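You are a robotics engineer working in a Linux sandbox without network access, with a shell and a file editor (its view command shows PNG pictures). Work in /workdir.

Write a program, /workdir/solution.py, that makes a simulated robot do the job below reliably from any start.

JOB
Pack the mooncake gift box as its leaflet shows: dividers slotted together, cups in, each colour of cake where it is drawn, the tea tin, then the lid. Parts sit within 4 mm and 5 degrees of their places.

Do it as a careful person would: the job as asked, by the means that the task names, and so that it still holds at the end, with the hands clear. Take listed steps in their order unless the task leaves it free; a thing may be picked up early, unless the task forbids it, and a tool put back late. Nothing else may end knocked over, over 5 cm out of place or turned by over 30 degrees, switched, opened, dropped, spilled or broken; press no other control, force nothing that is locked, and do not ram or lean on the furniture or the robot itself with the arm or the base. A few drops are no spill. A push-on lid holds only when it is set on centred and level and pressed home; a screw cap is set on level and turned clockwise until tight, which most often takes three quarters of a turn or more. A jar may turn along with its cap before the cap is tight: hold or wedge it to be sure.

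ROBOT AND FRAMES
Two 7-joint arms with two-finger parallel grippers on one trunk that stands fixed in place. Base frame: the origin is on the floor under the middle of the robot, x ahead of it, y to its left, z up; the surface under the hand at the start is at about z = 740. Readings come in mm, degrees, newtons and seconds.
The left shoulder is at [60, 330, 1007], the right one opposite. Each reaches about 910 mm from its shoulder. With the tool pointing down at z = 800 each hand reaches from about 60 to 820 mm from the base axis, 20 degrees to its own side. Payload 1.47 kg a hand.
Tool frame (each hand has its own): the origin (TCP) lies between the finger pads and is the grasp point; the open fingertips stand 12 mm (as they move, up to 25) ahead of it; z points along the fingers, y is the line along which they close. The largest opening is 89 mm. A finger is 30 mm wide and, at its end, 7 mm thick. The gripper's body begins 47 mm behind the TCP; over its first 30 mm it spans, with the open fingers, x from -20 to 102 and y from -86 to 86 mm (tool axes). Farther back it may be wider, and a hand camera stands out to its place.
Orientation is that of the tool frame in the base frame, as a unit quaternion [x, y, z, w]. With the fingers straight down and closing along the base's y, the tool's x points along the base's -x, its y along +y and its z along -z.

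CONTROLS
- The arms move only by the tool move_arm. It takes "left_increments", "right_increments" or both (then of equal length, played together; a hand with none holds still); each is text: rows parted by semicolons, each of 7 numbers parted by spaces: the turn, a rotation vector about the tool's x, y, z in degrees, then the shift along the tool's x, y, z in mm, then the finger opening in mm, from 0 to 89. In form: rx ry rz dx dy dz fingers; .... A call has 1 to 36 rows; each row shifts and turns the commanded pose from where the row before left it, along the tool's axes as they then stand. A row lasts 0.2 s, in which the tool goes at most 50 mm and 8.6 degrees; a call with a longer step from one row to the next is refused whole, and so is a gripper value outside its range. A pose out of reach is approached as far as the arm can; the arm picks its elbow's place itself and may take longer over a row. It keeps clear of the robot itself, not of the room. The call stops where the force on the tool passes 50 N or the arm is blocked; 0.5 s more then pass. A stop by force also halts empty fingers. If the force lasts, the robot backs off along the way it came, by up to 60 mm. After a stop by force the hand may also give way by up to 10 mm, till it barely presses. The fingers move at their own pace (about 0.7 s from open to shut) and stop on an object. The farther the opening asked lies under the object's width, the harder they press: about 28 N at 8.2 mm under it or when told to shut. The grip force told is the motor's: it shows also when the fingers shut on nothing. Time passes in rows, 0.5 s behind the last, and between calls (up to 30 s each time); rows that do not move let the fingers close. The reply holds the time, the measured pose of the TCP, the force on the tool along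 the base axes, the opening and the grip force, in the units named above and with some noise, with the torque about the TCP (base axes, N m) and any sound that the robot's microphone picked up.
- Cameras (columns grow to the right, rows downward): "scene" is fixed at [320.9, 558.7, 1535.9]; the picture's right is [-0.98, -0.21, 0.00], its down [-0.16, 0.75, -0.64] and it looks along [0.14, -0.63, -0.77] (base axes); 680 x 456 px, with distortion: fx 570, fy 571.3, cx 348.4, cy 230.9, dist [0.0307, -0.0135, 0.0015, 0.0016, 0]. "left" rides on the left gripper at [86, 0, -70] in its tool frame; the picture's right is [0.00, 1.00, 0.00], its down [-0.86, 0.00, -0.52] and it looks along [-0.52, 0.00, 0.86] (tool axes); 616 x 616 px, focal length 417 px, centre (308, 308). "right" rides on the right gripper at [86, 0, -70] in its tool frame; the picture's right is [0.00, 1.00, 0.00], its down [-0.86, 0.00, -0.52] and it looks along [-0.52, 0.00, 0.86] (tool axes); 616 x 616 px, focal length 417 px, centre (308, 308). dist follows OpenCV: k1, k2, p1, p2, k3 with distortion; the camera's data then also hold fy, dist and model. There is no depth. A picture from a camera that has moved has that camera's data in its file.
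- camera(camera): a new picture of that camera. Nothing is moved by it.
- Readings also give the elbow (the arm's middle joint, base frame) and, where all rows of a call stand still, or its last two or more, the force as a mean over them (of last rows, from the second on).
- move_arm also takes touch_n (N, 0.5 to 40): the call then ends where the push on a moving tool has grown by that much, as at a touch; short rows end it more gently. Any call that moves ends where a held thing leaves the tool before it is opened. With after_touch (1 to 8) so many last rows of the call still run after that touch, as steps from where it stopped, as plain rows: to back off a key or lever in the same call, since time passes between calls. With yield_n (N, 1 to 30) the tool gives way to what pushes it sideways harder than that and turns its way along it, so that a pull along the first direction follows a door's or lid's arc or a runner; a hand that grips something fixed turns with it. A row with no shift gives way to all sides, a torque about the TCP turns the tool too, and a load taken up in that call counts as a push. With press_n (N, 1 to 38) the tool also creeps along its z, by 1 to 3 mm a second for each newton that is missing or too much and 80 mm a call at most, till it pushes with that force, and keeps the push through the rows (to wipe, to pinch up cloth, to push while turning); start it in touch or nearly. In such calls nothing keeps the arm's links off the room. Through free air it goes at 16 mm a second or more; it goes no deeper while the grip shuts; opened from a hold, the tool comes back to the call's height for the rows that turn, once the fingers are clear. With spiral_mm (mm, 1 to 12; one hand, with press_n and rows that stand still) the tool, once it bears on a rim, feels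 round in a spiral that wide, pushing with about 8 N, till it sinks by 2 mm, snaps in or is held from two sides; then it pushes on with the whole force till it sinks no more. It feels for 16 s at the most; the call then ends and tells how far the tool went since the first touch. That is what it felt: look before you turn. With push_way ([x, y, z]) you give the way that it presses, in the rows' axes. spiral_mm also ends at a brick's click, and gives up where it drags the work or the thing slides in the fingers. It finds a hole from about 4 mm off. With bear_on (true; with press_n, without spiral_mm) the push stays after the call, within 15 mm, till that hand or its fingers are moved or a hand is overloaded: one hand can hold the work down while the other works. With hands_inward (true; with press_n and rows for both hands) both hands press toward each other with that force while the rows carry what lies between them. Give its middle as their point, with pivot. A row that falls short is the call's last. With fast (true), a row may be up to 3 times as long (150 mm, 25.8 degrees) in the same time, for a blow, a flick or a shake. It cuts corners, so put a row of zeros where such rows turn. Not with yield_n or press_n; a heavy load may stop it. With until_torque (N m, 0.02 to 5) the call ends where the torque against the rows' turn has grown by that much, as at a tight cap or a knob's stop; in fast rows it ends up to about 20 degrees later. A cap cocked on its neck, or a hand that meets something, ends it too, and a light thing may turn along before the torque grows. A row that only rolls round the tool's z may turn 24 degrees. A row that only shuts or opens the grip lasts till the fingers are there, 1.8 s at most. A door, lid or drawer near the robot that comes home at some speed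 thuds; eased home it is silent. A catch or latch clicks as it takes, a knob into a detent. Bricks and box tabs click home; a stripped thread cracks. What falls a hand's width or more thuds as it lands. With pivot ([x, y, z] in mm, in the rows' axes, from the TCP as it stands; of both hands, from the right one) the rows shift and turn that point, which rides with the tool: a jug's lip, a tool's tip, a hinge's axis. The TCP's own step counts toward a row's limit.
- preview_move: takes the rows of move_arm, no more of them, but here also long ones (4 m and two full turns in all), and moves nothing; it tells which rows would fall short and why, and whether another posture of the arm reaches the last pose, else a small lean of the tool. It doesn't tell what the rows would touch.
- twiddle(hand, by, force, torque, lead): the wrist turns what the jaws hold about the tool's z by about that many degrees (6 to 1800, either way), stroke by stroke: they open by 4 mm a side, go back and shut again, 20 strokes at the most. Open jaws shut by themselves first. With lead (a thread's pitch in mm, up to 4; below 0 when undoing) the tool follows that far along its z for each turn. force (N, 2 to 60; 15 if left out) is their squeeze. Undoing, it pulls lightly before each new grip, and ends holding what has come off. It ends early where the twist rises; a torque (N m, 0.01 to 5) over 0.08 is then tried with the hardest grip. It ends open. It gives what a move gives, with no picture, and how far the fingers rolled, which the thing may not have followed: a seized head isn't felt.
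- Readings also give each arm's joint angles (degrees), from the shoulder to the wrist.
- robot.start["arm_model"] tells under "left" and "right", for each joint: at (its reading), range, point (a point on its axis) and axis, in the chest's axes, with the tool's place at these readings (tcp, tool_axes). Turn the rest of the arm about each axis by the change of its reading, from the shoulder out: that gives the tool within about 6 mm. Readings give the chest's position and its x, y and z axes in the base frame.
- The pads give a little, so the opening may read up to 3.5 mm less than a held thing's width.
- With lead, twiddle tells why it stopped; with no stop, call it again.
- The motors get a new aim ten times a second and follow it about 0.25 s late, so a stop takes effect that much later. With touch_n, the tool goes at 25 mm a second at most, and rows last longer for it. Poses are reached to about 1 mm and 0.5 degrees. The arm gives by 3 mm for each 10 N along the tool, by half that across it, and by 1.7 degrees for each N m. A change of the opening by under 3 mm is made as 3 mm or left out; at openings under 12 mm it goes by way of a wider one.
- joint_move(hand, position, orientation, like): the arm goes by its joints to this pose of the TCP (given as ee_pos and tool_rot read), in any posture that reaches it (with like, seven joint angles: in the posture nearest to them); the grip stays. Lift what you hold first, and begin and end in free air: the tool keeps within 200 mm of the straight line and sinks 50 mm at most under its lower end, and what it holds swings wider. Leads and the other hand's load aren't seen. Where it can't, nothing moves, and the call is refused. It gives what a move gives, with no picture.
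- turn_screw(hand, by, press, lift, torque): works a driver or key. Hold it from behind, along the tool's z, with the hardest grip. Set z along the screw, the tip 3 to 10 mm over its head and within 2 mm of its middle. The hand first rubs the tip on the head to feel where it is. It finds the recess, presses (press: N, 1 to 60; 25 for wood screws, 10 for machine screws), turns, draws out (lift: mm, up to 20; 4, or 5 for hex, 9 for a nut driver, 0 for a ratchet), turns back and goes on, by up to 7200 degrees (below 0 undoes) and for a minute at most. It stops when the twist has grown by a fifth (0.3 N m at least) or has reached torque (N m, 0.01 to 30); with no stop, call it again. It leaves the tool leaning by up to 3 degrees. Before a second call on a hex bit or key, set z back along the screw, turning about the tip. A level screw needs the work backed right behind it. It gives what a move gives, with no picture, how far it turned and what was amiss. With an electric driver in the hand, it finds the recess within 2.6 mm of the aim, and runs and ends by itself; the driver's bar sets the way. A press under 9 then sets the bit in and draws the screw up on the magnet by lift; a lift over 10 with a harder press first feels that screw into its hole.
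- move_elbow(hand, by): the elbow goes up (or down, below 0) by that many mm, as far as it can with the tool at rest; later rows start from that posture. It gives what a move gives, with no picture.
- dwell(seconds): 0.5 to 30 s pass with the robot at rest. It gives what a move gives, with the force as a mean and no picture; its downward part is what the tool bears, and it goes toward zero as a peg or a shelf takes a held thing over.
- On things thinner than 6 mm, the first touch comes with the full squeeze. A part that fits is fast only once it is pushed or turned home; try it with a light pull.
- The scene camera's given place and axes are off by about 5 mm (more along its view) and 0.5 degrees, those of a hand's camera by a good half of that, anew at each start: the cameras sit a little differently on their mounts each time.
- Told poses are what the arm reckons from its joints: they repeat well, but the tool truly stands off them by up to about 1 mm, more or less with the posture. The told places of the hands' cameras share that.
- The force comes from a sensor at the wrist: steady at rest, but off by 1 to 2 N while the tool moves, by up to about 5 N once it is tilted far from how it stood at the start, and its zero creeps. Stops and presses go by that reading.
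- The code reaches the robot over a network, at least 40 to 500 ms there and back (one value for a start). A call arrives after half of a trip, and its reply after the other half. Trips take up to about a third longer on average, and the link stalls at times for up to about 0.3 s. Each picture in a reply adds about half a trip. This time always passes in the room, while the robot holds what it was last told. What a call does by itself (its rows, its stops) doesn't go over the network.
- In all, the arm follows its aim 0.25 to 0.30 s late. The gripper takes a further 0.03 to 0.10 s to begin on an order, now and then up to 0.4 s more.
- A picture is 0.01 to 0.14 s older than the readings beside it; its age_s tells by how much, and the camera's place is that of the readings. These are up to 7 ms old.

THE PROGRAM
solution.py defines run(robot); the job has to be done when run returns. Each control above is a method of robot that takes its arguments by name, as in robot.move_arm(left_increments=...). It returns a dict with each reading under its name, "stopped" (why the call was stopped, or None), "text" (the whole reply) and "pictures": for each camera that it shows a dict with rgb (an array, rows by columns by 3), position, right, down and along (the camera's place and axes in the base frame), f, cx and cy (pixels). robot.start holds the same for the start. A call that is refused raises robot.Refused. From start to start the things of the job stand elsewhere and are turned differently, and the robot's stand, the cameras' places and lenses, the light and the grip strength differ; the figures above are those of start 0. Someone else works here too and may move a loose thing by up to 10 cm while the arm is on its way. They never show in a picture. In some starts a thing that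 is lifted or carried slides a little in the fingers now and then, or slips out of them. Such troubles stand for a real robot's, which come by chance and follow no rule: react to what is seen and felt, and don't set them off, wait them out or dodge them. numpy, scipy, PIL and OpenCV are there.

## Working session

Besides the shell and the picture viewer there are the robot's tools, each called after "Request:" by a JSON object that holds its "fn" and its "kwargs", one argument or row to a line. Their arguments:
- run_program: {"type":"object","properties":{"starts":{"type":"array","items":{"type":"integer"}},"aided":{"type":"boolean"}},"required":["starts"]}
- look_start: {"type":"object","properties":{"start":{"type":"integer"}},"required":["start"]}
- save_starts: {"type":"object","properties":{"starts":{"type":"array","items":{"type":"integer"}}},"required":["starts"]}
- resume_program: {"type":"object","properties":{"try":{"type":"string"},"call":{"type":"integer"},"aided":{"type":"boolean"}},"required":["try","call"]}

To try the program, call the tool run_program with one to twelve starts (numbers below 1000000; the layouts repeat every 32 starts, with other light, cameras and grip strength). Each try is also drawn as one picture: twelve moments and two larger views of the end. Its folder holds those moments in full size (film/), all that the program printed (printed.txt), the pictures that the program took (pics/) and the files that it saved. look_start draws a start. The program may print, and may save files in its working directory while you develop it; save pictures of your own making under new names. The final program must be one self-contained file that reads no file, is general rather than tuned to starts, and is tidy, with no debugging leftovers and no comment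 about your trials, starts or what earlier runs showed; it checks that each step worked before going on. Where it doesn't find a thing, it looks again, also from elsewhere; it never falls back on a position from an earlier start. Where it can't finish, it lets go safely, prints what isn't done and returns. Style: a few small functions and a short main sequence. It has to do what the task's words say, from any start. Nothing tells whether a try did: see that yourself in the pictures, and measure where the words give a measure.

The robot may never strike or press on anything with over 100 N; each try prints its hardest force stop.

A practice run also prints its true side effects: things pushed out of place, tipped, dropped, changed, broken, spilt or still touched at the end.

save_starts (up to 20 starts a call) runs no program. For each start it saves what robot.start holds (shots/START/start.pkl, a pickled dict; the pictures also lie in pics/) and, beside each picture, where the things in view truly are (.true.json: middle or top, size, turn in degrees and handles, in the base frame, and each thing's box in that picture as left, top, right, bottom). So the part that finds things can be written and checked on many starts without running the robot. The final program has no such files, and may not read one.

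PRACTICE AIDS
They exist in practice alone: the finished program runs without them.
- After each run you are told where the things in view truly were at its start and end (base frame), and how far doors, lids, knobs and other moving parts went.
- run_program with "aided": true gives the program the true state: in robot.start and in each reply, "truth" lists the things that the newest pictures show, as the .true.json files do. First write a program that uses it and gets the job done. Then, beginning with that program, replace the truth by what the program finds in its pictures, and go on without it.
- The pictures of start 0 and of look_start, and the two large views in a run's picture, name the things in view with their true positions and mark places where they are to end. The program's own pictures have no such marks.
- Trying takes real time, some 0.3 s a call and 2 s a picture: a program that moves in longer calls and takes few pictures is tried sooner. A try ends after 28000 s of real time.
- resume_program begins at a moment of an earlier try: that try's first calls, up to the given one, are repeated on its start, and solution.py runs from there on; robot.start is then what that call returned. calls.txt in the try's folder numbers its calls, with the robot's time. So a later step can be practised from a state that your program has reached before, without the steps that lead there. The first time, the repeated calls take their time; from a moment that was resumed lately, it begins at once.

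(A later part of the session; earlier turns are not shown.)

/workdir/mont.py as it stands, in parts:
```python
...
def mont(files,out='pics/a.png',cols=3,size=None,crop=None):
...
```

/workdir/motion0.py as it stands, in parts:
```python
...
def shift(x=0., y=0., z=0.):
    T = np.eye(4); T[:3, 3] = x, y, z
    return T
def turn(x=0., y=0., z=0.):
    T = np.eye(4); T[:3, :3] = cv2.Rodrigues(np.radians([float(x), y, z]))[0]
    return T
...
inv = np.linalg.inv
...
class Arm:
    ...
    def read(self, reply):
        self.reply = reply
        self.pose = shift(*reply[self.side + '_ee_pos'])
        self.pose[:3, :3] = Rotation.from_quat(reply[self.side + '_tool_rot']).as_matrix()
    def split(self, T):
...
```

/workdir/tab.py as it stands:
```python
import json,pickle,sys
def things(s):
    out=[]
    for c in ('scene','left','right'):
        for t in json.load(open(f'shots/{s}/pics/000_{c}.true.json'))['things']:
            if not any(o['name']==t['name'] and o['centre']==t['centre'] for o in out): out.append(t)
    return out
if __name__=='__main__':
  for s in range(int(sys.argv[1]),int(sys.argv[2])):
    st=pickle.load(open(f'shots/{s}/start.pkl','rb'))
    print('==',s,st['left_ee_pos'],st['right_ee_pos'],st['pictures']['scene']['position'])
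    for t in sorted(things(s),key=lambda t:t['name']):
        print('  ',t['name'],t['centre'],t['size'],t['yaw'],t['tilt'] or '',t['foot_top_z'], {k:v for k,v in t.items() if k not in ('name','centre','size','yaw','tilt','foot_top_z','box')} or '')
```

View /workdir/pics/a.png

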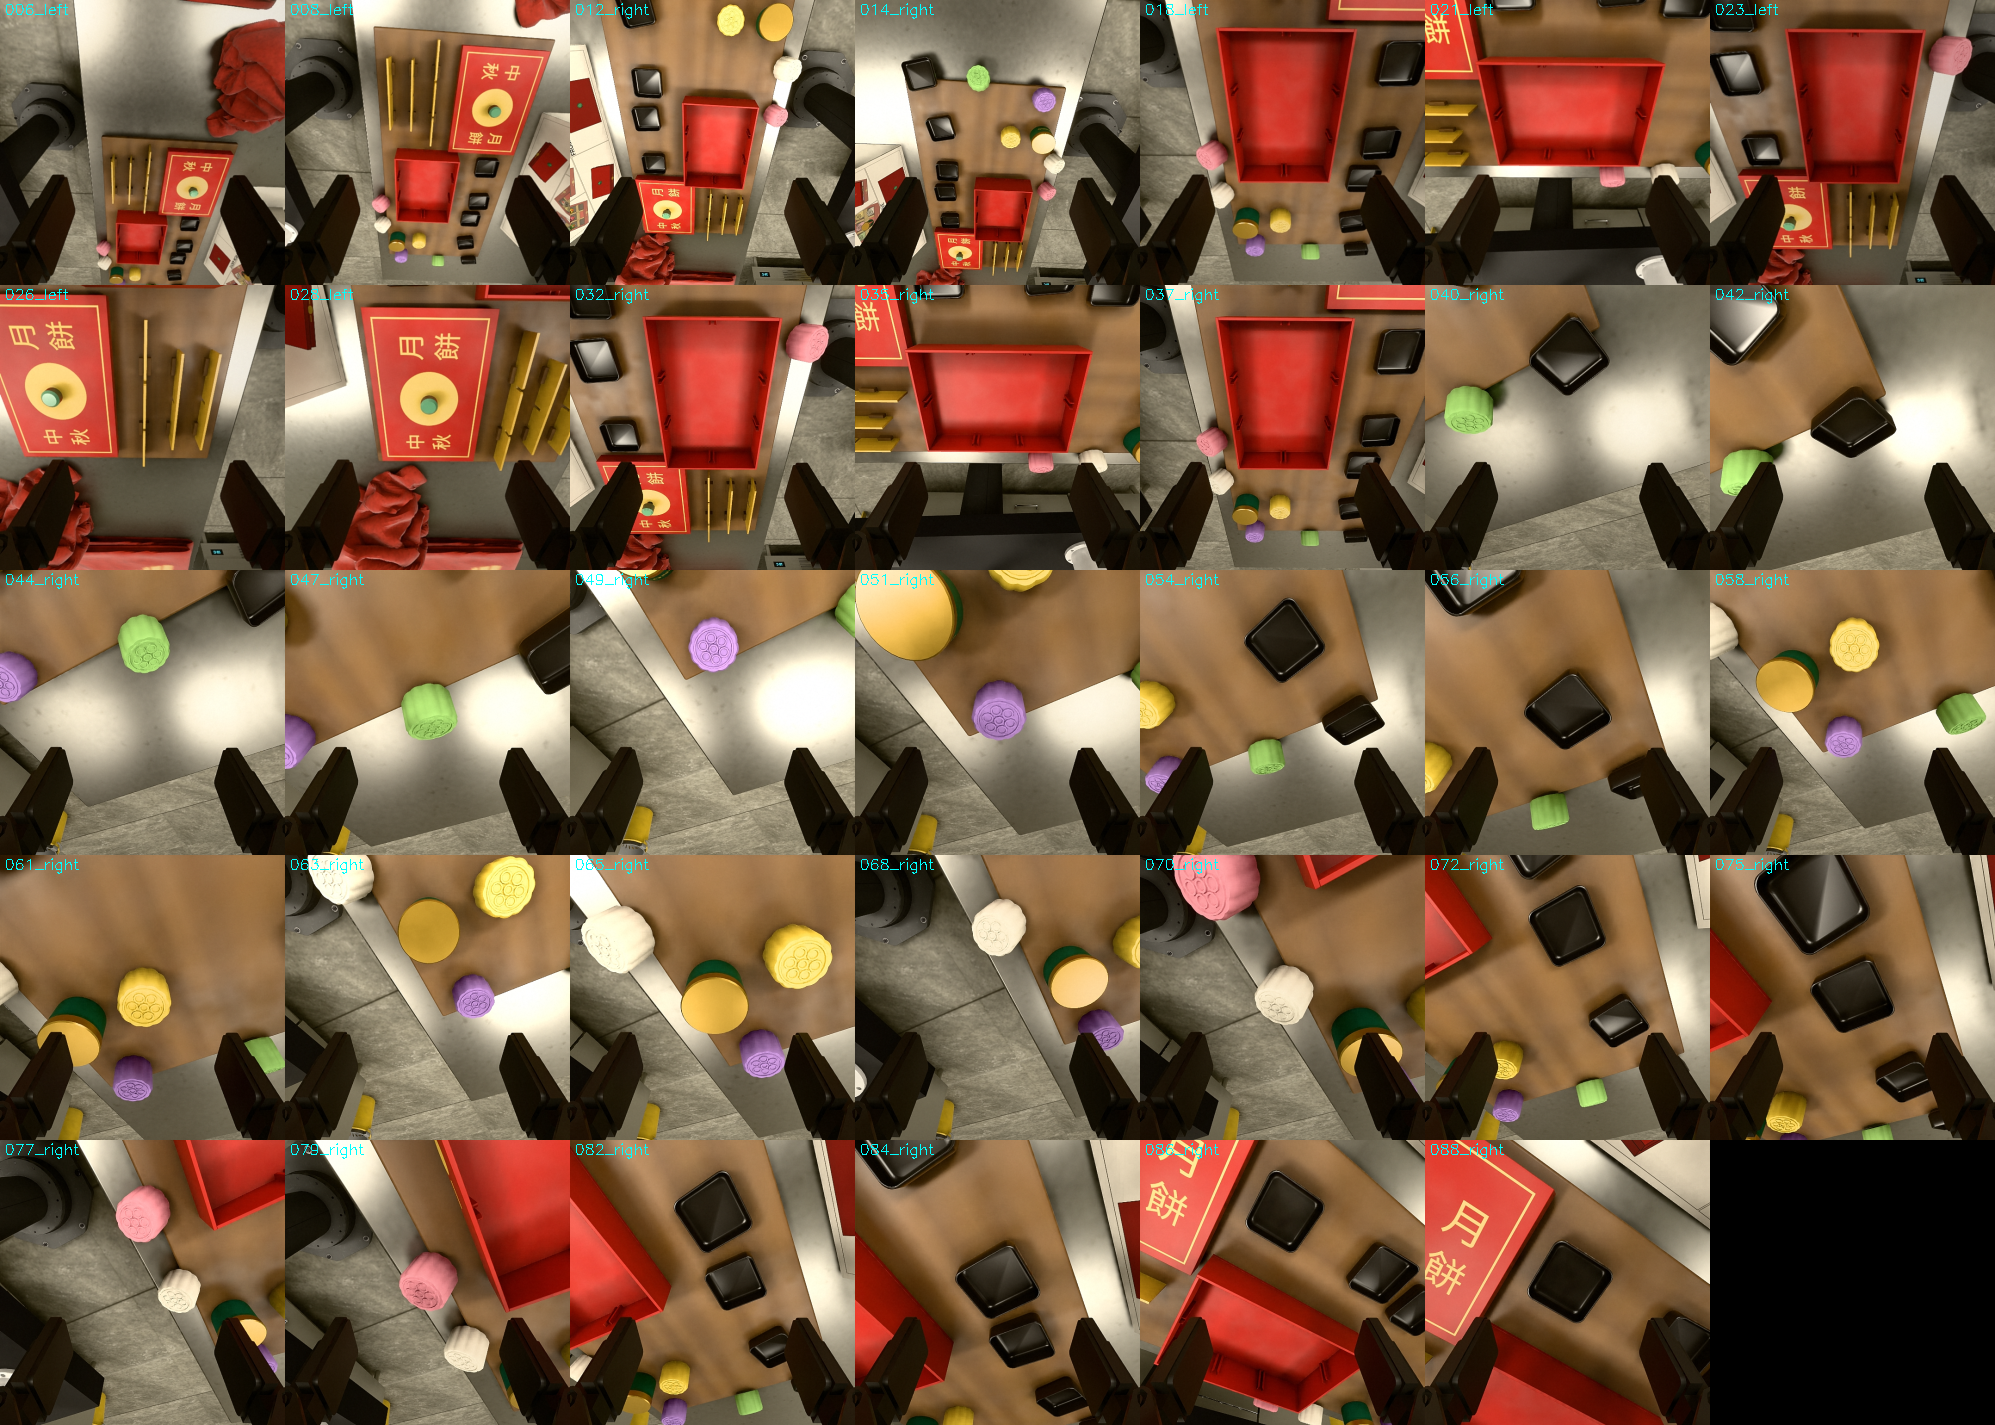

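```bash
cd /workdir; python3 -c "import matplotlib; print(matplotlib.__version__)"; cat > col0.py <<'E'
from tab import *
from motion0 import *
import glob
def proj(pic,P):
    d=np.asarray(P,float)-pic['position']; z=d@pic['along']
    return np.stack([d@pic['right']/z*pic['f']+pic['cx'],d@pic['down']/z*pic['f']+pic['cy']],-1)
def sets():
    for s in range(32):
        st=pickle.load(open(f'shots/{s}/start.pkl','rb')); T=things(s)
        for c in ('left','right'): yield s,st['pictures'][c],T
    for f in glob.glob('runs/009*/data.pkl'):
        s=int(f.split('start')[1].split('/')[0])
        for d in pickle.load(open(f,'rb')): yield s,d['pic'],things(s)
from collections import defaultdict
S=defaultdict(list)
for s,pic,T in sets():
    rgb=cv2.GaussianBlur(pic['rgb'],(0,0),1)
    def samp(P):
        u=proj(pic,P).round().astype(int).reshape(-1,2); u=u[(u[:,0]>3)&(u[:,0]<612)&(u[:,1]>3)&(u[:,1]<365)]
        return rgb[u[:,1],u[:,0]].astype(float)
    b=[t for t in T if t['name']=='mooncake box'][0]; B=shift(*b['centre'][:2],0)@turn(z=b['yaw']+90)
    g=np.array([(x,y,752,1) for x in range(-100,200,20) for y in range(-350,350,20)])@B.T
    g=g[[all(np.hypot(*(p[:2]-t['centre'][:2]))>t['size'][0]*.6+25 for t in T) for p in g]]
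    w=samp(g[:,:3])
    if len(w)<5: continue
    wood=np.median(w,0); S['wood0'].append(wood)
    k=np.array([150,110,70])/wood
    S['wood']+=list(w*k)
    for t in T:
        if t['tilt']: continue
        c=np.array(t['centre']); top=np.array([*c[:2],t['foot_top_z'][1]]); v=pic['position']-c; v[2]=0; dist=np.linalg.norm(v); v/=dist
        if t['name']=='mooncake':
            p=samp(top+np.array([(x,y,0) for x in (-10,0,10) for y in (-10,0,10)]))
            if len(p)<9: continue
            m=np.median(p,0)*k; h,sat,_=cv2.cvtColor(np.float32([[m]]),cv2.COLOR_RGB2HSV)[0,0]
            n='white' if sat<.22 else 'yellow' if 30<h<65 else 'green' if 65<h<160 else 'purple' if 220<h<300 else 'pink'
            S[n].append(m)
            if dist>120: S[n+' side']+=list(samp(c+v*23+[[0,0,0],[0,0,-8]])*k)
        elif t['name']=='tea tin':
            S['tin']+=list(samp(top+np.array([(x,y,0) for x in (-10,10) for y in (-10,10)]))*k)
            if dist>120: S['tin side']+=list(samp(c+v*26+[[0,0,0],[0,0,-8]])*k)
        elif t['name']=='cake cup':
            A=shift(*c)@turn(z=t['yaw']); S['cup']+=list(samp((np.array([(x,y,2,1) for x in (-22,0,22) for y in (-22,0,22) if x or y])@A.T)[:,:3])*k)
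        elif 'divider' in t['name']:
            if abs(pic['position'][0]-c[0])>120: S['divider']+=list(samp(c+[[0,20,3],[0,-20,3]])*k)
        elif t['name']=='mooncake box': S['box']+=list(samp(c+np.array([(x,y,12) for x in (-60,0,60) for y in (-90,0,90)]))*k)
for n,v in sorted(S.items()):
    h=cv2.cvtColor(np.float32([v]),cv2.COLOR_RGB2HSV)[0]; h[:,0]=np.where(h[:,0]>300,h[:,0]-360,h[:,0]); h[:,1]*=100
    print('%-12s %5d'%(n,len(v)),*[a+str(np.percentile(h[:,i],[1,10,50,90,99]).round().astype(int)) for i,a in enumerate('HSV')])
E
python3 col0.py
```

```text
box            438 H[ 1  2  5  8 10] S[ 56  64  86 100 100] V[ 64  86 140 207 230]
cup            991 H[ 7 25 35 43 54] S[  9  18  37  85 100] V[  3  11  37 105 193]
divider         73 H[38 39 40 42 44] S[46 85 93 97 98] V[104 110 125 161 193]
green           37 H[79 81 84 87 91] S[43 47 50 52 55] V[182 190 209 221 234]
green side      48 H[36 60 78 82 84] S[58 62 69 77 80] V[ 53  70  91 114 137]
pink            43 H[-57 -49   4  10  11] S[25 28 38 42 48] V[168 177 233 261 285]
pink side       54 H[-55 -49   3  12 296] S[33 38 52 65 87] V[ 62  75 111 146 182]
purple          16 H[279 286 291 299 300] S[25 27 30 32 37] V[176 177 191 207 228]
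purple side     20 H[-59 -58 -29 294 298] S[33 38 43 54 66] V[ 59  67  81  98 103]
tin            199 H[37 38 40 42 46] S[33 47 70 76 79] V[162 177 210 248 266]
tin side        92 H[ 39  76 141 148 152] S[55 60 88 93 96] V[31 42 52 64 84]
white           18 H[33 35 41 51 61] S[13 16 19 21 22] V[210 232 244 257 285]
white side      24 H[ 7 30 34 39 41] S[23 29 36 58 71] V[ 88  96 126 174 184]
wood          3770 H[27 29 30 31 32] S[42 49 53 57 62] V[128 139 150 161 172]
wood0          159 H[24 26 28 33 35] S[31 40 47 53 57] V[118 133 151 171 189]
yellow          76 H[37 40 43 47 55] S[22 24 54 64 68] V[203 221 238 258 283]
yellow side     88 H[28 31 41 45 45] S[30 35 81 89 93] V[ 80  89 127 162 220]Traceback (most recent call last):
  File "<string>", line 1, in <module>
    import matplotlib; print(matplotlib.__version__)
    ^^^^^^^^^^^^^^^^^
ModuleNotFoundError: No module named 'matplotlib'
```

```bash
cd /workdir; python3 - <<'E'
s=open('col0.py').read()
s=s.replace("k=np.array([150,110,70])/wood","""px=rgb[:365:4,::4].reshape(-1,3).astype(float); px=px[(px.max(1)<240)&(px.min(1)>70)]; sat=1-px.min(1)/px.max(1); px=px[sat<.3]
    if len(px)<300: continue
    gr=np.median(px/px.mean(1,keepdims=True),0); S['grey'].append(gr*100); k=1/gr; S['wood1'].append(wood*k)""").replace("if sat<.22 else","if sat<.15 else")
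open('col1.py','w').write(s)
E
python3 col1.py
```

```text
box            379 H[-5 -2  1  4  7] S[ 42  53  74 100 100] V[ 62  84 143 206 229]
cup            945 H[-45   6  35 237 285] S[  1   4  18  81 100] V[  3  10  35 104 211]
divider         67 H[41 42 43 45 49] S[30 79 91 96 98] V[104 109 128 163 227]
green           39 H[ 67  97 101 103 104] S[33 35 38 42 43] V[174 189 220 239 247]
green side      48 H[38 67 86 92 95] S[47 52 61 71 75] V[ 51  70  97 124 146]
grey           148 H[ 26  31  36  65 124] S[ 3  6 14 20 25] V[102 102 107 110 114]
pink            34 H[-35 -29 -22 -17 130] S[20 26 30 33 36] V[205 212 227 239 266]
pink side       40 H[-17 -16 -10  10  35] S[25 42 46 63 86] V[ 76  82 123 148 174]
purple          26 H[261 262 263 266 268] S[38 39 40 42 43] V[194 204 232 252 263]
purple side     36 H[-59 -19 271 280 288] S[31 39 49 55 60] V[ 63  69  98 132 153]
tin            196 H[36 41 43 45 54] S[12 31 60 69 72] V[150 165 205 241 248]
tin side        81 H[ 41  84 145 156 160] S[46 51 86 93 96] V[34 41 53 73 85]
white           42 H[-28  34 195 231 279] S[ 0  1  3  6 12] V[197 210 233 257 268]
white side      58 H[ 4 21 29 37 41] S[ 2  8 16 44 65] V[ 74  87 124 166 195]
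wood          3430 H[21 24 27 30 32] S[22 30 37 44 52] V[109 125 142 163 183]
wood0          159 H[24 26 28 33 35] S[31 40 47 53 57] V[118 133 151 171 189]
wood1          148 H[22 25 27 30 32] S[27 33 39 43 48] V[113 127 141 158 177]
yellow          41 H[45 46 48 54 58] S[34 38 44 54 59] V[202 217 230 243 250]
yellow side     48 H[36 42 47 49 49] S[58 72 79 86 91] V[ 78  91 121 157 204]
```

```bash
cd /workdir; cat > vision0.py <<'E'
from motion0 import *
from scipy import ndimage
TABLE, BOARD = 740., 752.
def apply(T, points):
    return points @ T[:3, :3].T + T[:3, 3]
def nudge(d):
    return shift(*d[:3]) @ turn(*d[3:])

class Shape:
    def __init__(self, size, corner=0., rings=((-1, 0), (1, 0))):
        self.half, self.corner = np.array(size) / 2, corner
        arc = np.radians(np.linspace(0, 90, 7) + 90 * np.arange(4)[:, None])
        middle = np.array([[1, 1], [-1, 1], [-1, -1], [1, -1]])[:, None] * (self.half[:2] - corner)
        self.points = np.unique([[*p, z * self.half[2]] for z, inset in rings for p in
                                 (middle + (corner - inset) * np.dstack([np.cos(arc), np.sin(arc)])).reshape(-1, 2)], axis=0)
    def distance(self, pose, points):
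        q = np.abs(apply(inv(pose), points)) - self.half + [self.corner, self.corner, 0]
        side = np.linalg.norm(np.maximum(q[..., :2], 0), axis=-1) + np.minimum(q[..., :2].max(-1), 0) - self.corner
        q = np.stack([side, q[..., 2]], -1)
        return np.linalg.norm(np.maximum(q, 0), axis=-1) + np.minimum(q.max(-1), 0)

def tip(gap):
    return np.interp(gap, [0, 15, 30, 46, 57, 70, 89], [24, 24.8, 24.4, 22.6, 20.7, 17.7, 12])

def finger_blocks(gap):
    g, t = gap / 2, tip(gap)
    return [((-15, 15), (s * g, s * (g + 7)), (t - 42, t)) for s in (-1, 1)] + \
           [((-9, 9), (s * g, s * (g + 12.5)), (t - 45, t - 9)) for s in (-1, 1)] + \
           [((-15, 15), (s * g, s * 86), (-50, t - 40)) for s in (-1, 1)]

def grid(*axes):
    return np.stack(np.meshgrid(*axes, indexing='ij'), -1).reshape(-1, len(axes))

COLOURS = {  # hue from, hue to, least saturation, most saturation, least value, most value
    'red': (-12, 12, .48, 1, 40, 255), 'gold': (37, 62, .33, 1, 80, 255), 'teal': (125, 185, .2, 1, 22, 255),
    'green': (66, 125, .24, 1, 60, 255), 'pink': (-45, -8, .15, .62, 80, 255), 'purple': (240, 305, .2, 1, 55, 255),
    'white': (0, 360, 0, .2, 150, 255), 'black': (0, 360, 0, 1, 0, 48)}

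def grey_balance(rgb):
    px = rgb[:365:4, ::4].reshape(-1, 3).astype(float)
    px = px[(px.max(1) < 240) & (px.min(1) > 70) & (px.min(1) > .7 * px.max(1))]
    return px / px.mean(1, keepdims=True)

class View:
    def __init__(self, pic, tool, gap, balance, mount=np.eye(4)):
        self.f, self.centre = pic['f'], np.array([pic['cx'], pic['cy']])
        self.told = shift(*pic['position']); self.told[:3, :3] = np.array([pic['right'], pic['down'], pic['along']]).T
        self.pose = self.told @ mount
        self.raw = pic['rgb']
        rgb = cv2.GaussianBlur(pic['rgb'].astype(np.float32), (0, 0), .7)
        self.tone = np.sqrt(rgb + 4)
        self.hsv = cv2.cvtColor(np.minimum(rgb / np.float32(balance), 255), cv2.COLOR_RGB2HSV)
        clipped = rgb.min(2) > 235
        self.hsv[clipped, 1] = 0
        self.free = np.zeros(rgb.shape[:2], np.float32); self.free[3:-16, 3:-3] = 1
        for block in finger_blocks(gap):
            cv2.fillConvexPoly(self.free, cv2.convexHull(np.int32(self.project(apply(tool, grid(*block))))), 0)
        self.free = cv2.erode(self.free, np.ones((15, 15)))
    def project(self, points, change=np.eye(4)):
        q = apply(inv(self.pose @ change), points)
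        return self.centre + self.f * q[..., :2] / np.maximum(q[..., 2:], 1)
    def mask(self, colours):
        h, s, v = cv2.split(self.hsv)
        out = np.zeros_like(h)
        for h0, h1, s0, s1, v0, v1 in map(COLOURS.get, colours):
            out[((h - h0) % 360 <= h1 - h0) & (s >= s0) & (s <= s1) & (v >= v0) & (v <= v1)] = 1
        return out

def sample(image, uv):
    return cv2.remap(image, np.float32(uv), None, cv2.INTER_LINEAR)
E
cat > data0.py <<'E'
from vision0 import *
from tab import things
import glob
def load(f):
    s=int(f.split('start')[1].split('/')[0]); D=pickle.load(open(f,'rb'))
    bal={side:np.median(np.vstack([grey_balance(d['pic']['rgb']) for d in D if d['side']==side and d['tag']=='survey']),0) for side in ('left','right')}
    for d in D: d['view']=View(d['pic'],d['tool'],d['gap'],bal[d['side']])
    return s,D,things(s%32)
PAINT=dict(red=(0,0,200),gold=(0,200,255),teal=(140,140,0),green=(0,255,0),pink=(200,150,255),purple=(255,0,160),white=(255,255,255),black=(255,80,0))
def paint(v):
    im=np.full(v.raw.shape,50,np.uint8)
    for c,p in PAINT.items(): im[v.mask([c])>0]=p
    im[v.free==0]//=2
    return im
if __name__=='__main__':
    from mont import mont
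    ims=[]
    for f in sorted(glob.glob('runs/009*/data.pkl')):
        s,D,T=load(f)
        for i in (1,3,20): ims+=[D[i]['view'].raw[...,::-1],paint(D[i]['view'])]
    mont(ims,cols=6,size=330)
E
python3 data0.py
```

```text
(no output)
```

View /workdir/pics/a.png

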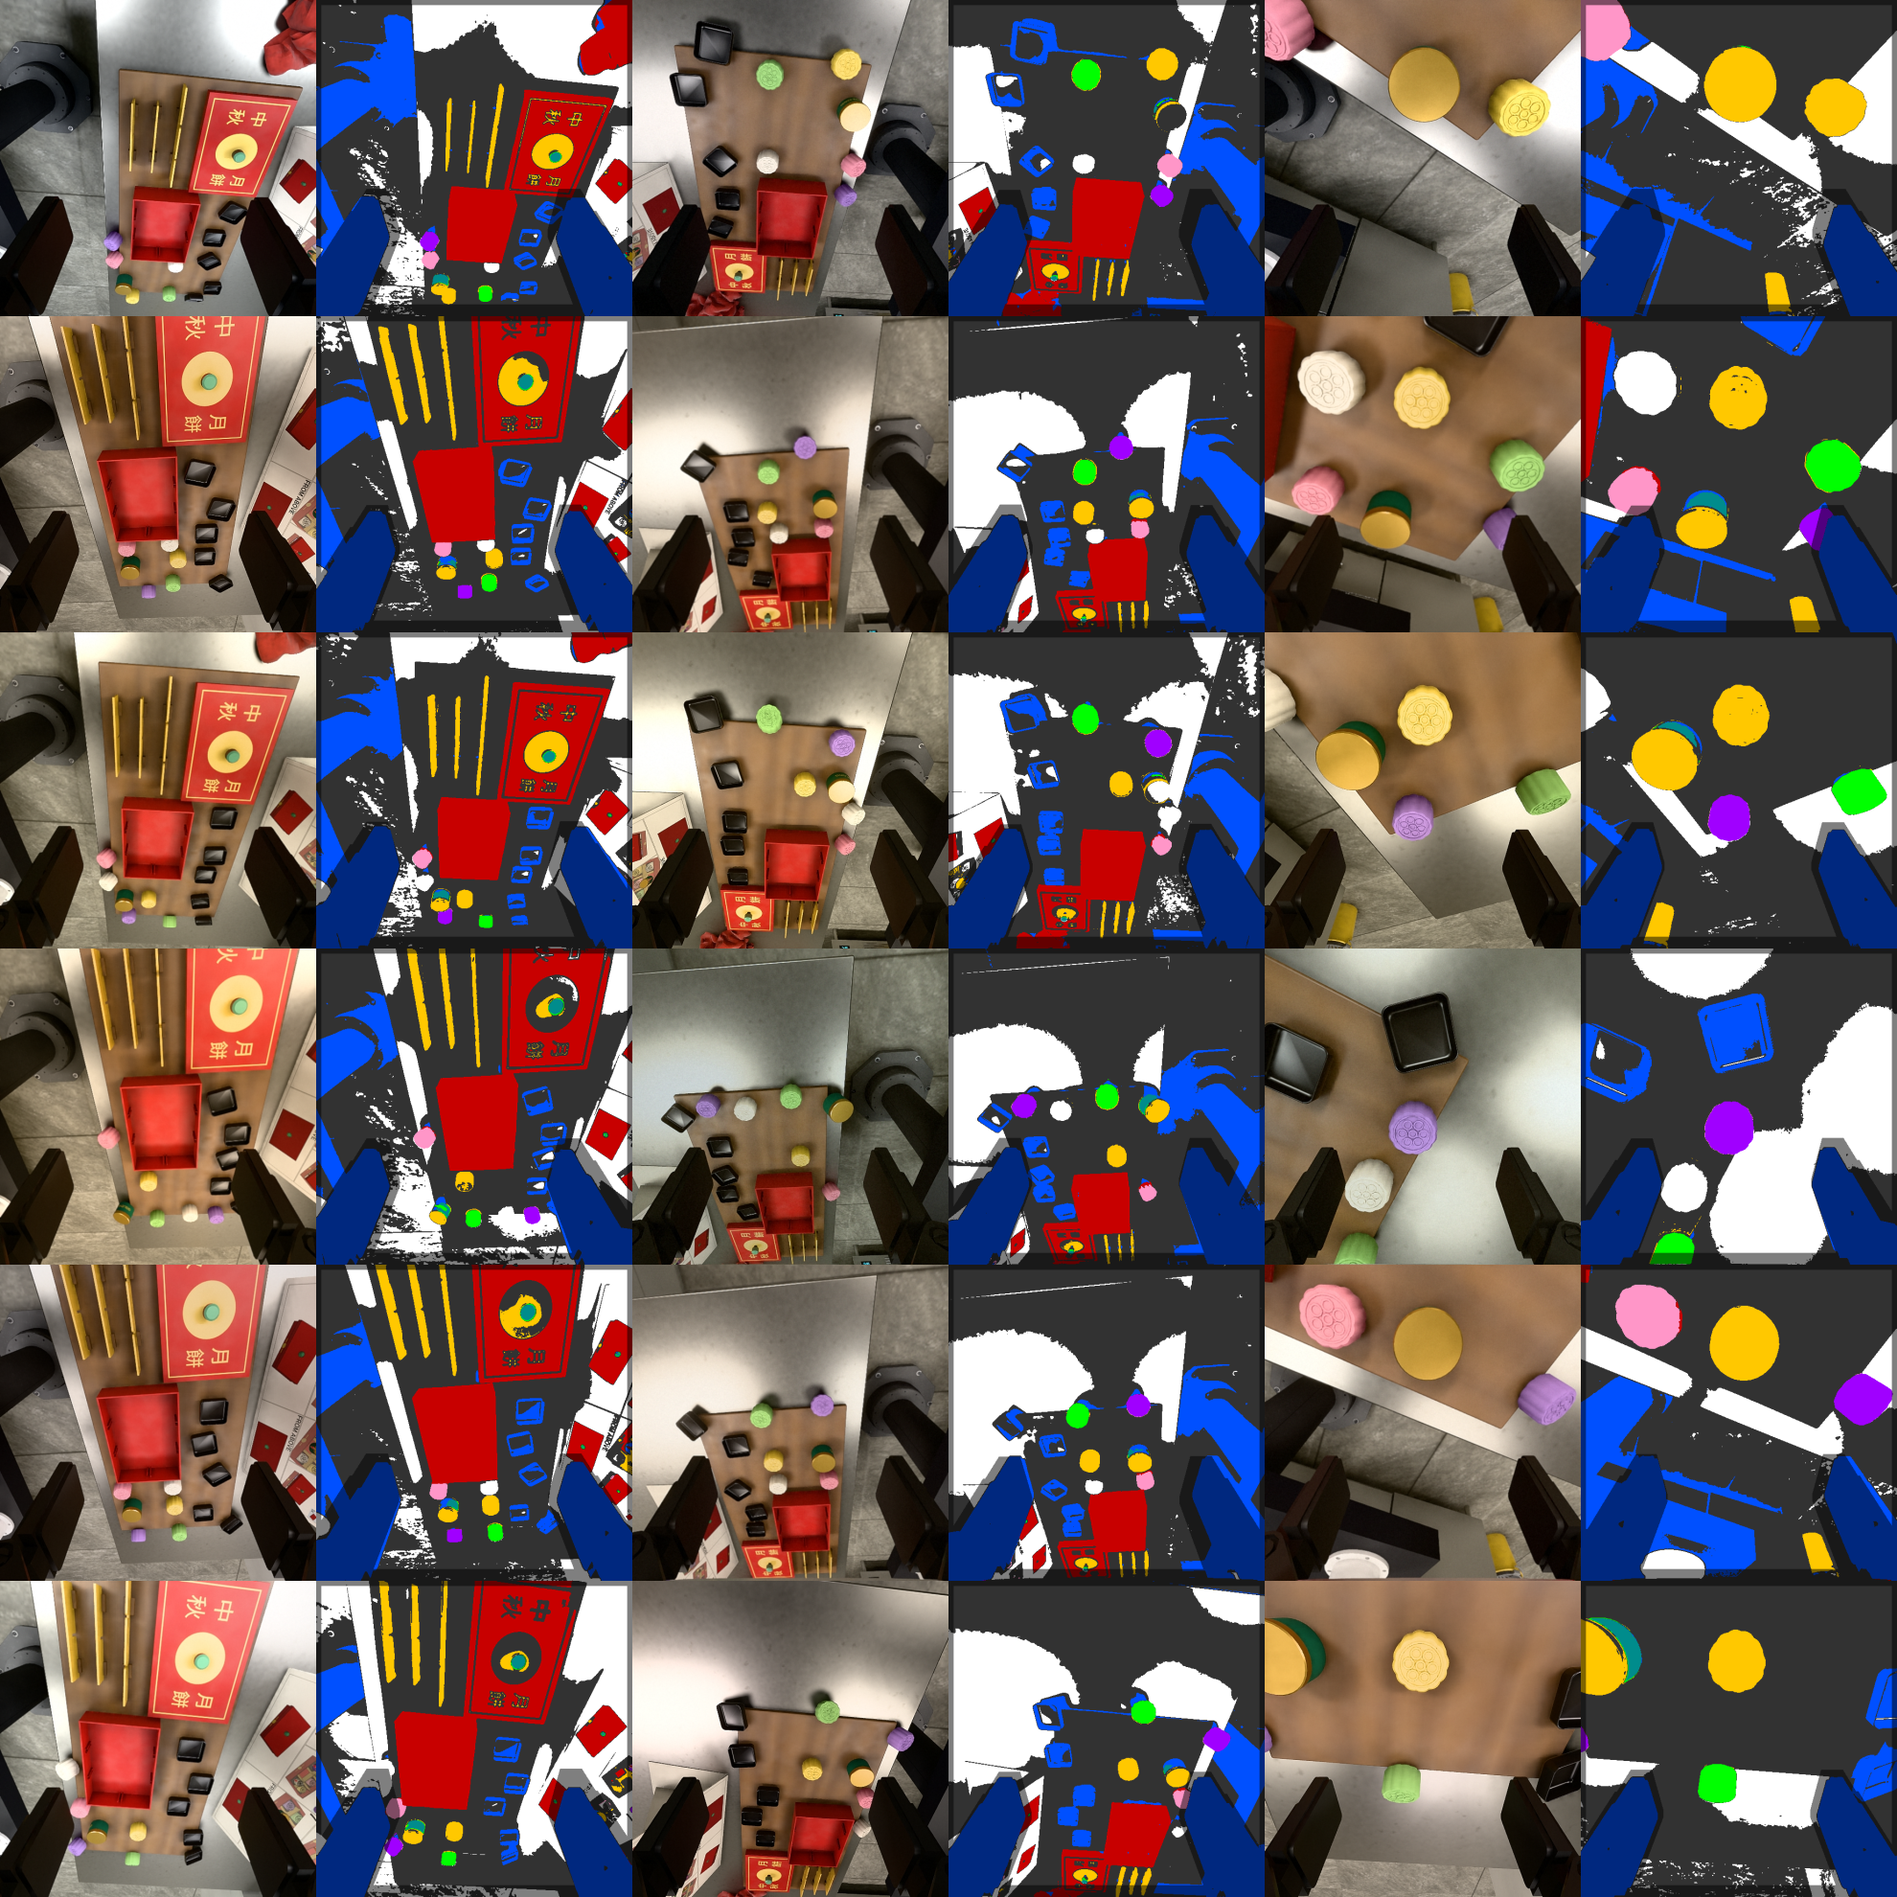

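```bash
cd /workdir && ls && cat motion0.py && cat vision0.py && cat data0.py && cat tab.py
```

```text
col0.py
col1.py
data0.py
leaf0.py
lib0.py
mont.py
motion0.py
pics
runs
shots
solution.py
start0
tab.py
tab2.py
vision0.py
import numpy as np, cv2, pickle
from scipy.spatial.transform import Rotation
np.set_printoptions(suppress=True,precision=2,linewidth=200)

def shift(x=0., y=0., z=0.):
    T = np.eye(4); T[:3, 3] = x, y, z
    return T
def turn(x=0., y=0., z=0.):
    T = np.eye(4); T[:3, :3] = cv2.Rodrigues(np.radians([float(x), y, z]))[0]
    return T
def angles(T):
    return Rotation.from_matrix(T[:3, :3]).as_rotvec(degrees=True)
inv = np.linalg.inv
DOWN = turn(y=180)

class Arm:
    def __init__(self, robot, side):
        self.robot, self.side = robot, side
        self.shoulder = np.add(robot.start['chest position'], robot.start['arm_model'][side]['point'][0])
        self.gap = 89
        self.read(robot.start); self.aim = self.pose
    def read(self, reply):
        self.reply = reply
        self.pose = shift(*reply[self.side + '_ee_pos'])
        self.pose[:3, :3] = Rotation.from_quat(reply[self.side + '_tool_rot']).as_matrix()
    def split(self, T):
        up = -T[:3, 2]
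        axis = np.array([-up[1], up[0], 0])
        tilt = axis * np.degrees(np.arccos(np.clip(up[2], -1, 1))) / max(np.linalg.norm(axis), 1e-9)
        wrist = T[:3, 3] + 247 * up - self.shoulder
        bearing = np.degrees(np.arctan2(wrist[1], wrist[0]))
        roll = (angles(turn(*-tilt) @ T @ DOWN)[2] - bearing) % 360
        flat = wrist - (wrist @ up) * up
        stretch = np.hypot(np.linalg.norm(flat) - 76, wrist @ up)
        return np.array([*T[:3, 3], *tilt[:2], roll + bearing]), roll, stretch
    def move(self, *poses, gap=None, step=45, **options):
        self.gap = self.gap if gap is None else gap
        rows, last = [], self.aim
        for T in poses:
            a, b = self.split(last)[0], self.split(T)[0]
            n = int(max(np.linalg.norm((b - a)[:3]) / step, np.linalg.norm((b - a)[3:]) / 8)) + 1
            for q in np.linspace(a, b, n + 1)[1:]:
                T = shift(*q[:3]) @ turn(*q[3:5]) @ turn(z=q[5]) @ DOWN
                d, last = inv(last) @ T, T
                rows.append(' '.join('%.3f' % v for v in (*angles(d), *d[:3, 3], self.gap)))
        for i in range(0, len(rows), 36):
            self.read(self.robot.move_arm(**{self.side + '_increments': ';'.join(rows[i:i + 36])}, **options))
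            if self.reply['stopped']: break
        miss = inv(last) @ self.pose
        ok = not self.reply['stopped'] and np.linalg.norm(miss[:3, 3]) < 3
        self.aim = last @ shift(*0.3 * miss[:3, 3]) @ turn(*0.3 * angles(miss)) if ok else self.pose
        print(self.side, self.reply['t'], self.split(last)[0].round(), np.round(self.split(last)[1:]), miss[:3,3], self.reply[self.side+'_joint angles'], self.reply['stopped'] or '', '' if ok else self.reply['text'][-400:])
        return ok
    def home(self):
        s = 1 if self.side == 'left' else -1
        T = shift(400, 400 * s, 1080) @ turn(z=-90 * s) @ DOWN
        self.read(self.robot.joint_move(hand=self.side, position=list(T[:3, 3]), orientation=list(Rotation.from_matrix(T[:3, :3]).as_quat()), like=[0, -10, 0, 110, 0, 80, 90]))
        self.aim = self.pose; self.rest=T
        print(self.side,'home',self.reply['t'],self.reply[self.side+'_joint angles'],self.pose[:3,3])
from motion0 import *
from scipy import ndimage
TABLE, BOARD = 740., 752.
def apply(T, points):
    return points @ T[:3, :3].T + T[:3, 3]
def nudge(d):
    return shift(*d[:3]) @ turn(*d[3:])

class Shape:
    def __init__(self, size, corner=0., rings=((-1, 0), (1, 0))):
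        self.half, self.corner = np.array(size) / 2, corner
        arc = np.radians(np.linspace(0, 90, 7) + 90 * np.arange(4)[:, None])
        middle = np.array([[1, 1], [-1, 1], [-1, -1], [1, -1]])[:, None] * (self.half[:2] - corner)
        self.points = np.unique([[*p, z * self.half[2]] for z, inset in rings for p in
                                 (middle + (corner - inset) * np.dstack([np.cos(arc), np.sin(arc)])).reshape(-1, 2)], axis=0)
    def distance(self, pose, points):
        q = np.abs(apply(inv(pose), points)) - self.half + [self.corner, self.corner, 0]
        side = np.linalg.norm(np.maximum(q[..., :2], 0), axis=-1) + np.minimum(q[..., :2].max(-1), 0) - self.corner
        q = np.stack([side, q[..., 2]], -1)
        return np.linalg.norm(np.maximum(q, 0), axis=-1) + np.minimum(q.max(-1), 0)

def tip(gap):
    return np.interp(gap, [0, 15, 30, 46, 57, 70, 89], [24, 24.8, 24.4, 22.6, 20.7, 17.7, 12])

def finger_blocks(gap):
    g, t = gap / 2, tip(gap)
    return [((-15, 15), (s * g, s * (g + 7)), (t - 42, t)) for s in (-1, 1)] + \
           [((-9, 9), (s * g, s * (g + 12.5)), (t - 45, t - 9)) for s in (-1, 1)] + \
           [((-15, 15), (s * g, s * 86), (-50, t - 40)) for s in (-1, 1)]

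def grid(*axes):
    return np.stack(np.meshgrid(*axes, indexing='ij'), -1).reshape(-1, len(axes))

COLOURS = {  # hue from, hue to, least saturation, most saturation, least value, most value
    'red': (-12, 12, .48, 1, 40, 255), 'gold': (37, 62, .33, 1, 80, 255), 'teal': (125, 185, .2, 1, 22, 255),
    'green': (66, 125, .24, 1, 60, 255), 'pink': (-45, -8, .15, .62, 80, 255), 'purple': (240, 305, .2, 1, 55, 255),
    'white': (0, 360, 0, .2, 150, 255), 'black': (0, 360, 0, 1, 0, 48)}

def grey_balance(rgb):
    px = rgb[:365:4, ::4].reshape(-1, 3).astype(float)
    px = px[(px.max(1) < 240) & (px.min(1) > 70) & (px.min(1) > .7 * px.max(1))]
    return px / px.mean(1, keepdims=True)

class View:
    def __init__(self, pic, tool, gap, balance, mount=np.eye(4)):
        self.f, self.centre = pic['f'], np.array([pic['cx'], pic['cy']])
        self.told = shift(*pic['position']); self.told[:3, :3] = np.array([pic['right'], pic['down'], pic['along']]).T
        self.pose = self.told @ mount
        self.raw = pic['rgb']
        rgb = cv2.GaussianBlur(pic['rgb'].astype(np.float32), (0, 0), .7)
        self.tone = np.sqrt(rgb + 4)
        self.hsv = cv2.cvtColor(np.minimum(rgb / np.float32(balance), 255), cv2.COLOR_RGB2HSV)
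        clipped = rgb.min(2) > 235
        self.hsv[clipped, 1] = 0
        self.free = np.zeros(rgb.shape[:2], np.float32); self.free[3:-16, 3:-3] = 1
        for block in finger_blocks(gap):
            cv2.fillConvexPoly(self.free, cv2.convexHull(np.int32(self.project(apply(tool, grid(*block))))), 0)
        self.free = cv2.erode(self.free, np.ones((15, 15)))
    def project(self, points, change=np.eye(4)):
        q = apply(inv(self.pose @ change), points)
        return self.centre + self.f * q[..., :2] / np.maximum(q[..., 2:], 1)
    def mask(self, colours):
        h, s, v = cv2.split(self.hsv)
        out = np.zeros_like(h)
        for h0, h1, s0, s1, v0, v1 in map(COLOURS.get, colours):
            out[((h - h0) % 360 <= h1 - h0) & (s >= s0) & (s <= s1) & (v >= v0) & (v <= v1)] = 1
        return out

def sample(image, uv):
    return cv2.remap(image, np.float32(uv), None, cv2.INTER_LINEAR)
from vision0 import *
from tab import things
import glob
def load(f):
    s=int(f.split('start')[1].split('/')[0]); D=pickle.load(open(f,'rb'))
    bal={side:np.median(np.vstack([grey_balance(d['pic']['rgb']) for d in D if d['side']==side and d['tag']=='survey']),0) for side in ('left','right')}
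    for d in D: d['view']=View(d['pic'],d['tool'],d['gap'],bal[d['side']])
    return s,D,things(s%32)
PAINT=dict(red=(0,0,200),gold=(0,200,255),teal=(140,140,0),green=(0,255,0),pink=(200,150,255),purple=(255,0,160),white=(255,255,255),black=(255,80,0))
def paint(v):
    im=np.full(v.raw.shape,50,np.uint8)
    for c,p in PAINT.items(): im[v.mask([c])>0]=p
    im[v.free==0]//=2
    return im
if __name__=='__main__':
    from mont import mont
    ims=[]
    for f in sorted(glob.glob('runs/009*/data.pkl')):
        s,D,T=load(f)
        for i in (1,3,20): ims+=[D[i]['view'].raw[...,::-1],paint(D[i]['view'])]
    mont(ims,cols=6,size=330)
import json,pickle,sys
def things(s):
    out=[]
    for c in ('scene','left','right'):
        for t in json.load(open(f'shots/{s}/pics/000_{c}.true.json'))['things']:
            if not any(o['name']==t['name'] and o['centre']==t['centre'] for o in out): out.append(t)
    return out
if __name__=='__main__':
  for s in range(int(sys.argv[1]),int(sys.argv[2])):
    st=pickle.load(open(f'shots/{s}/start.pkl','rb'))
    print('==',s,st['left_ee_pos'],st['right_ee_pos'],st['pictures']['scene']['position'])
    for t in sorted(things(s),key=lambda t:t['name']):
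        print('  ',t['name'],t['centre'],t['size'],t['yaw'],t['tilt'] or '',t['foot_top_z'], {k:v for k,v in t.items() if k not in ('name','centre','size','yaw','tilt','foot_top_z','box')} or '')
```

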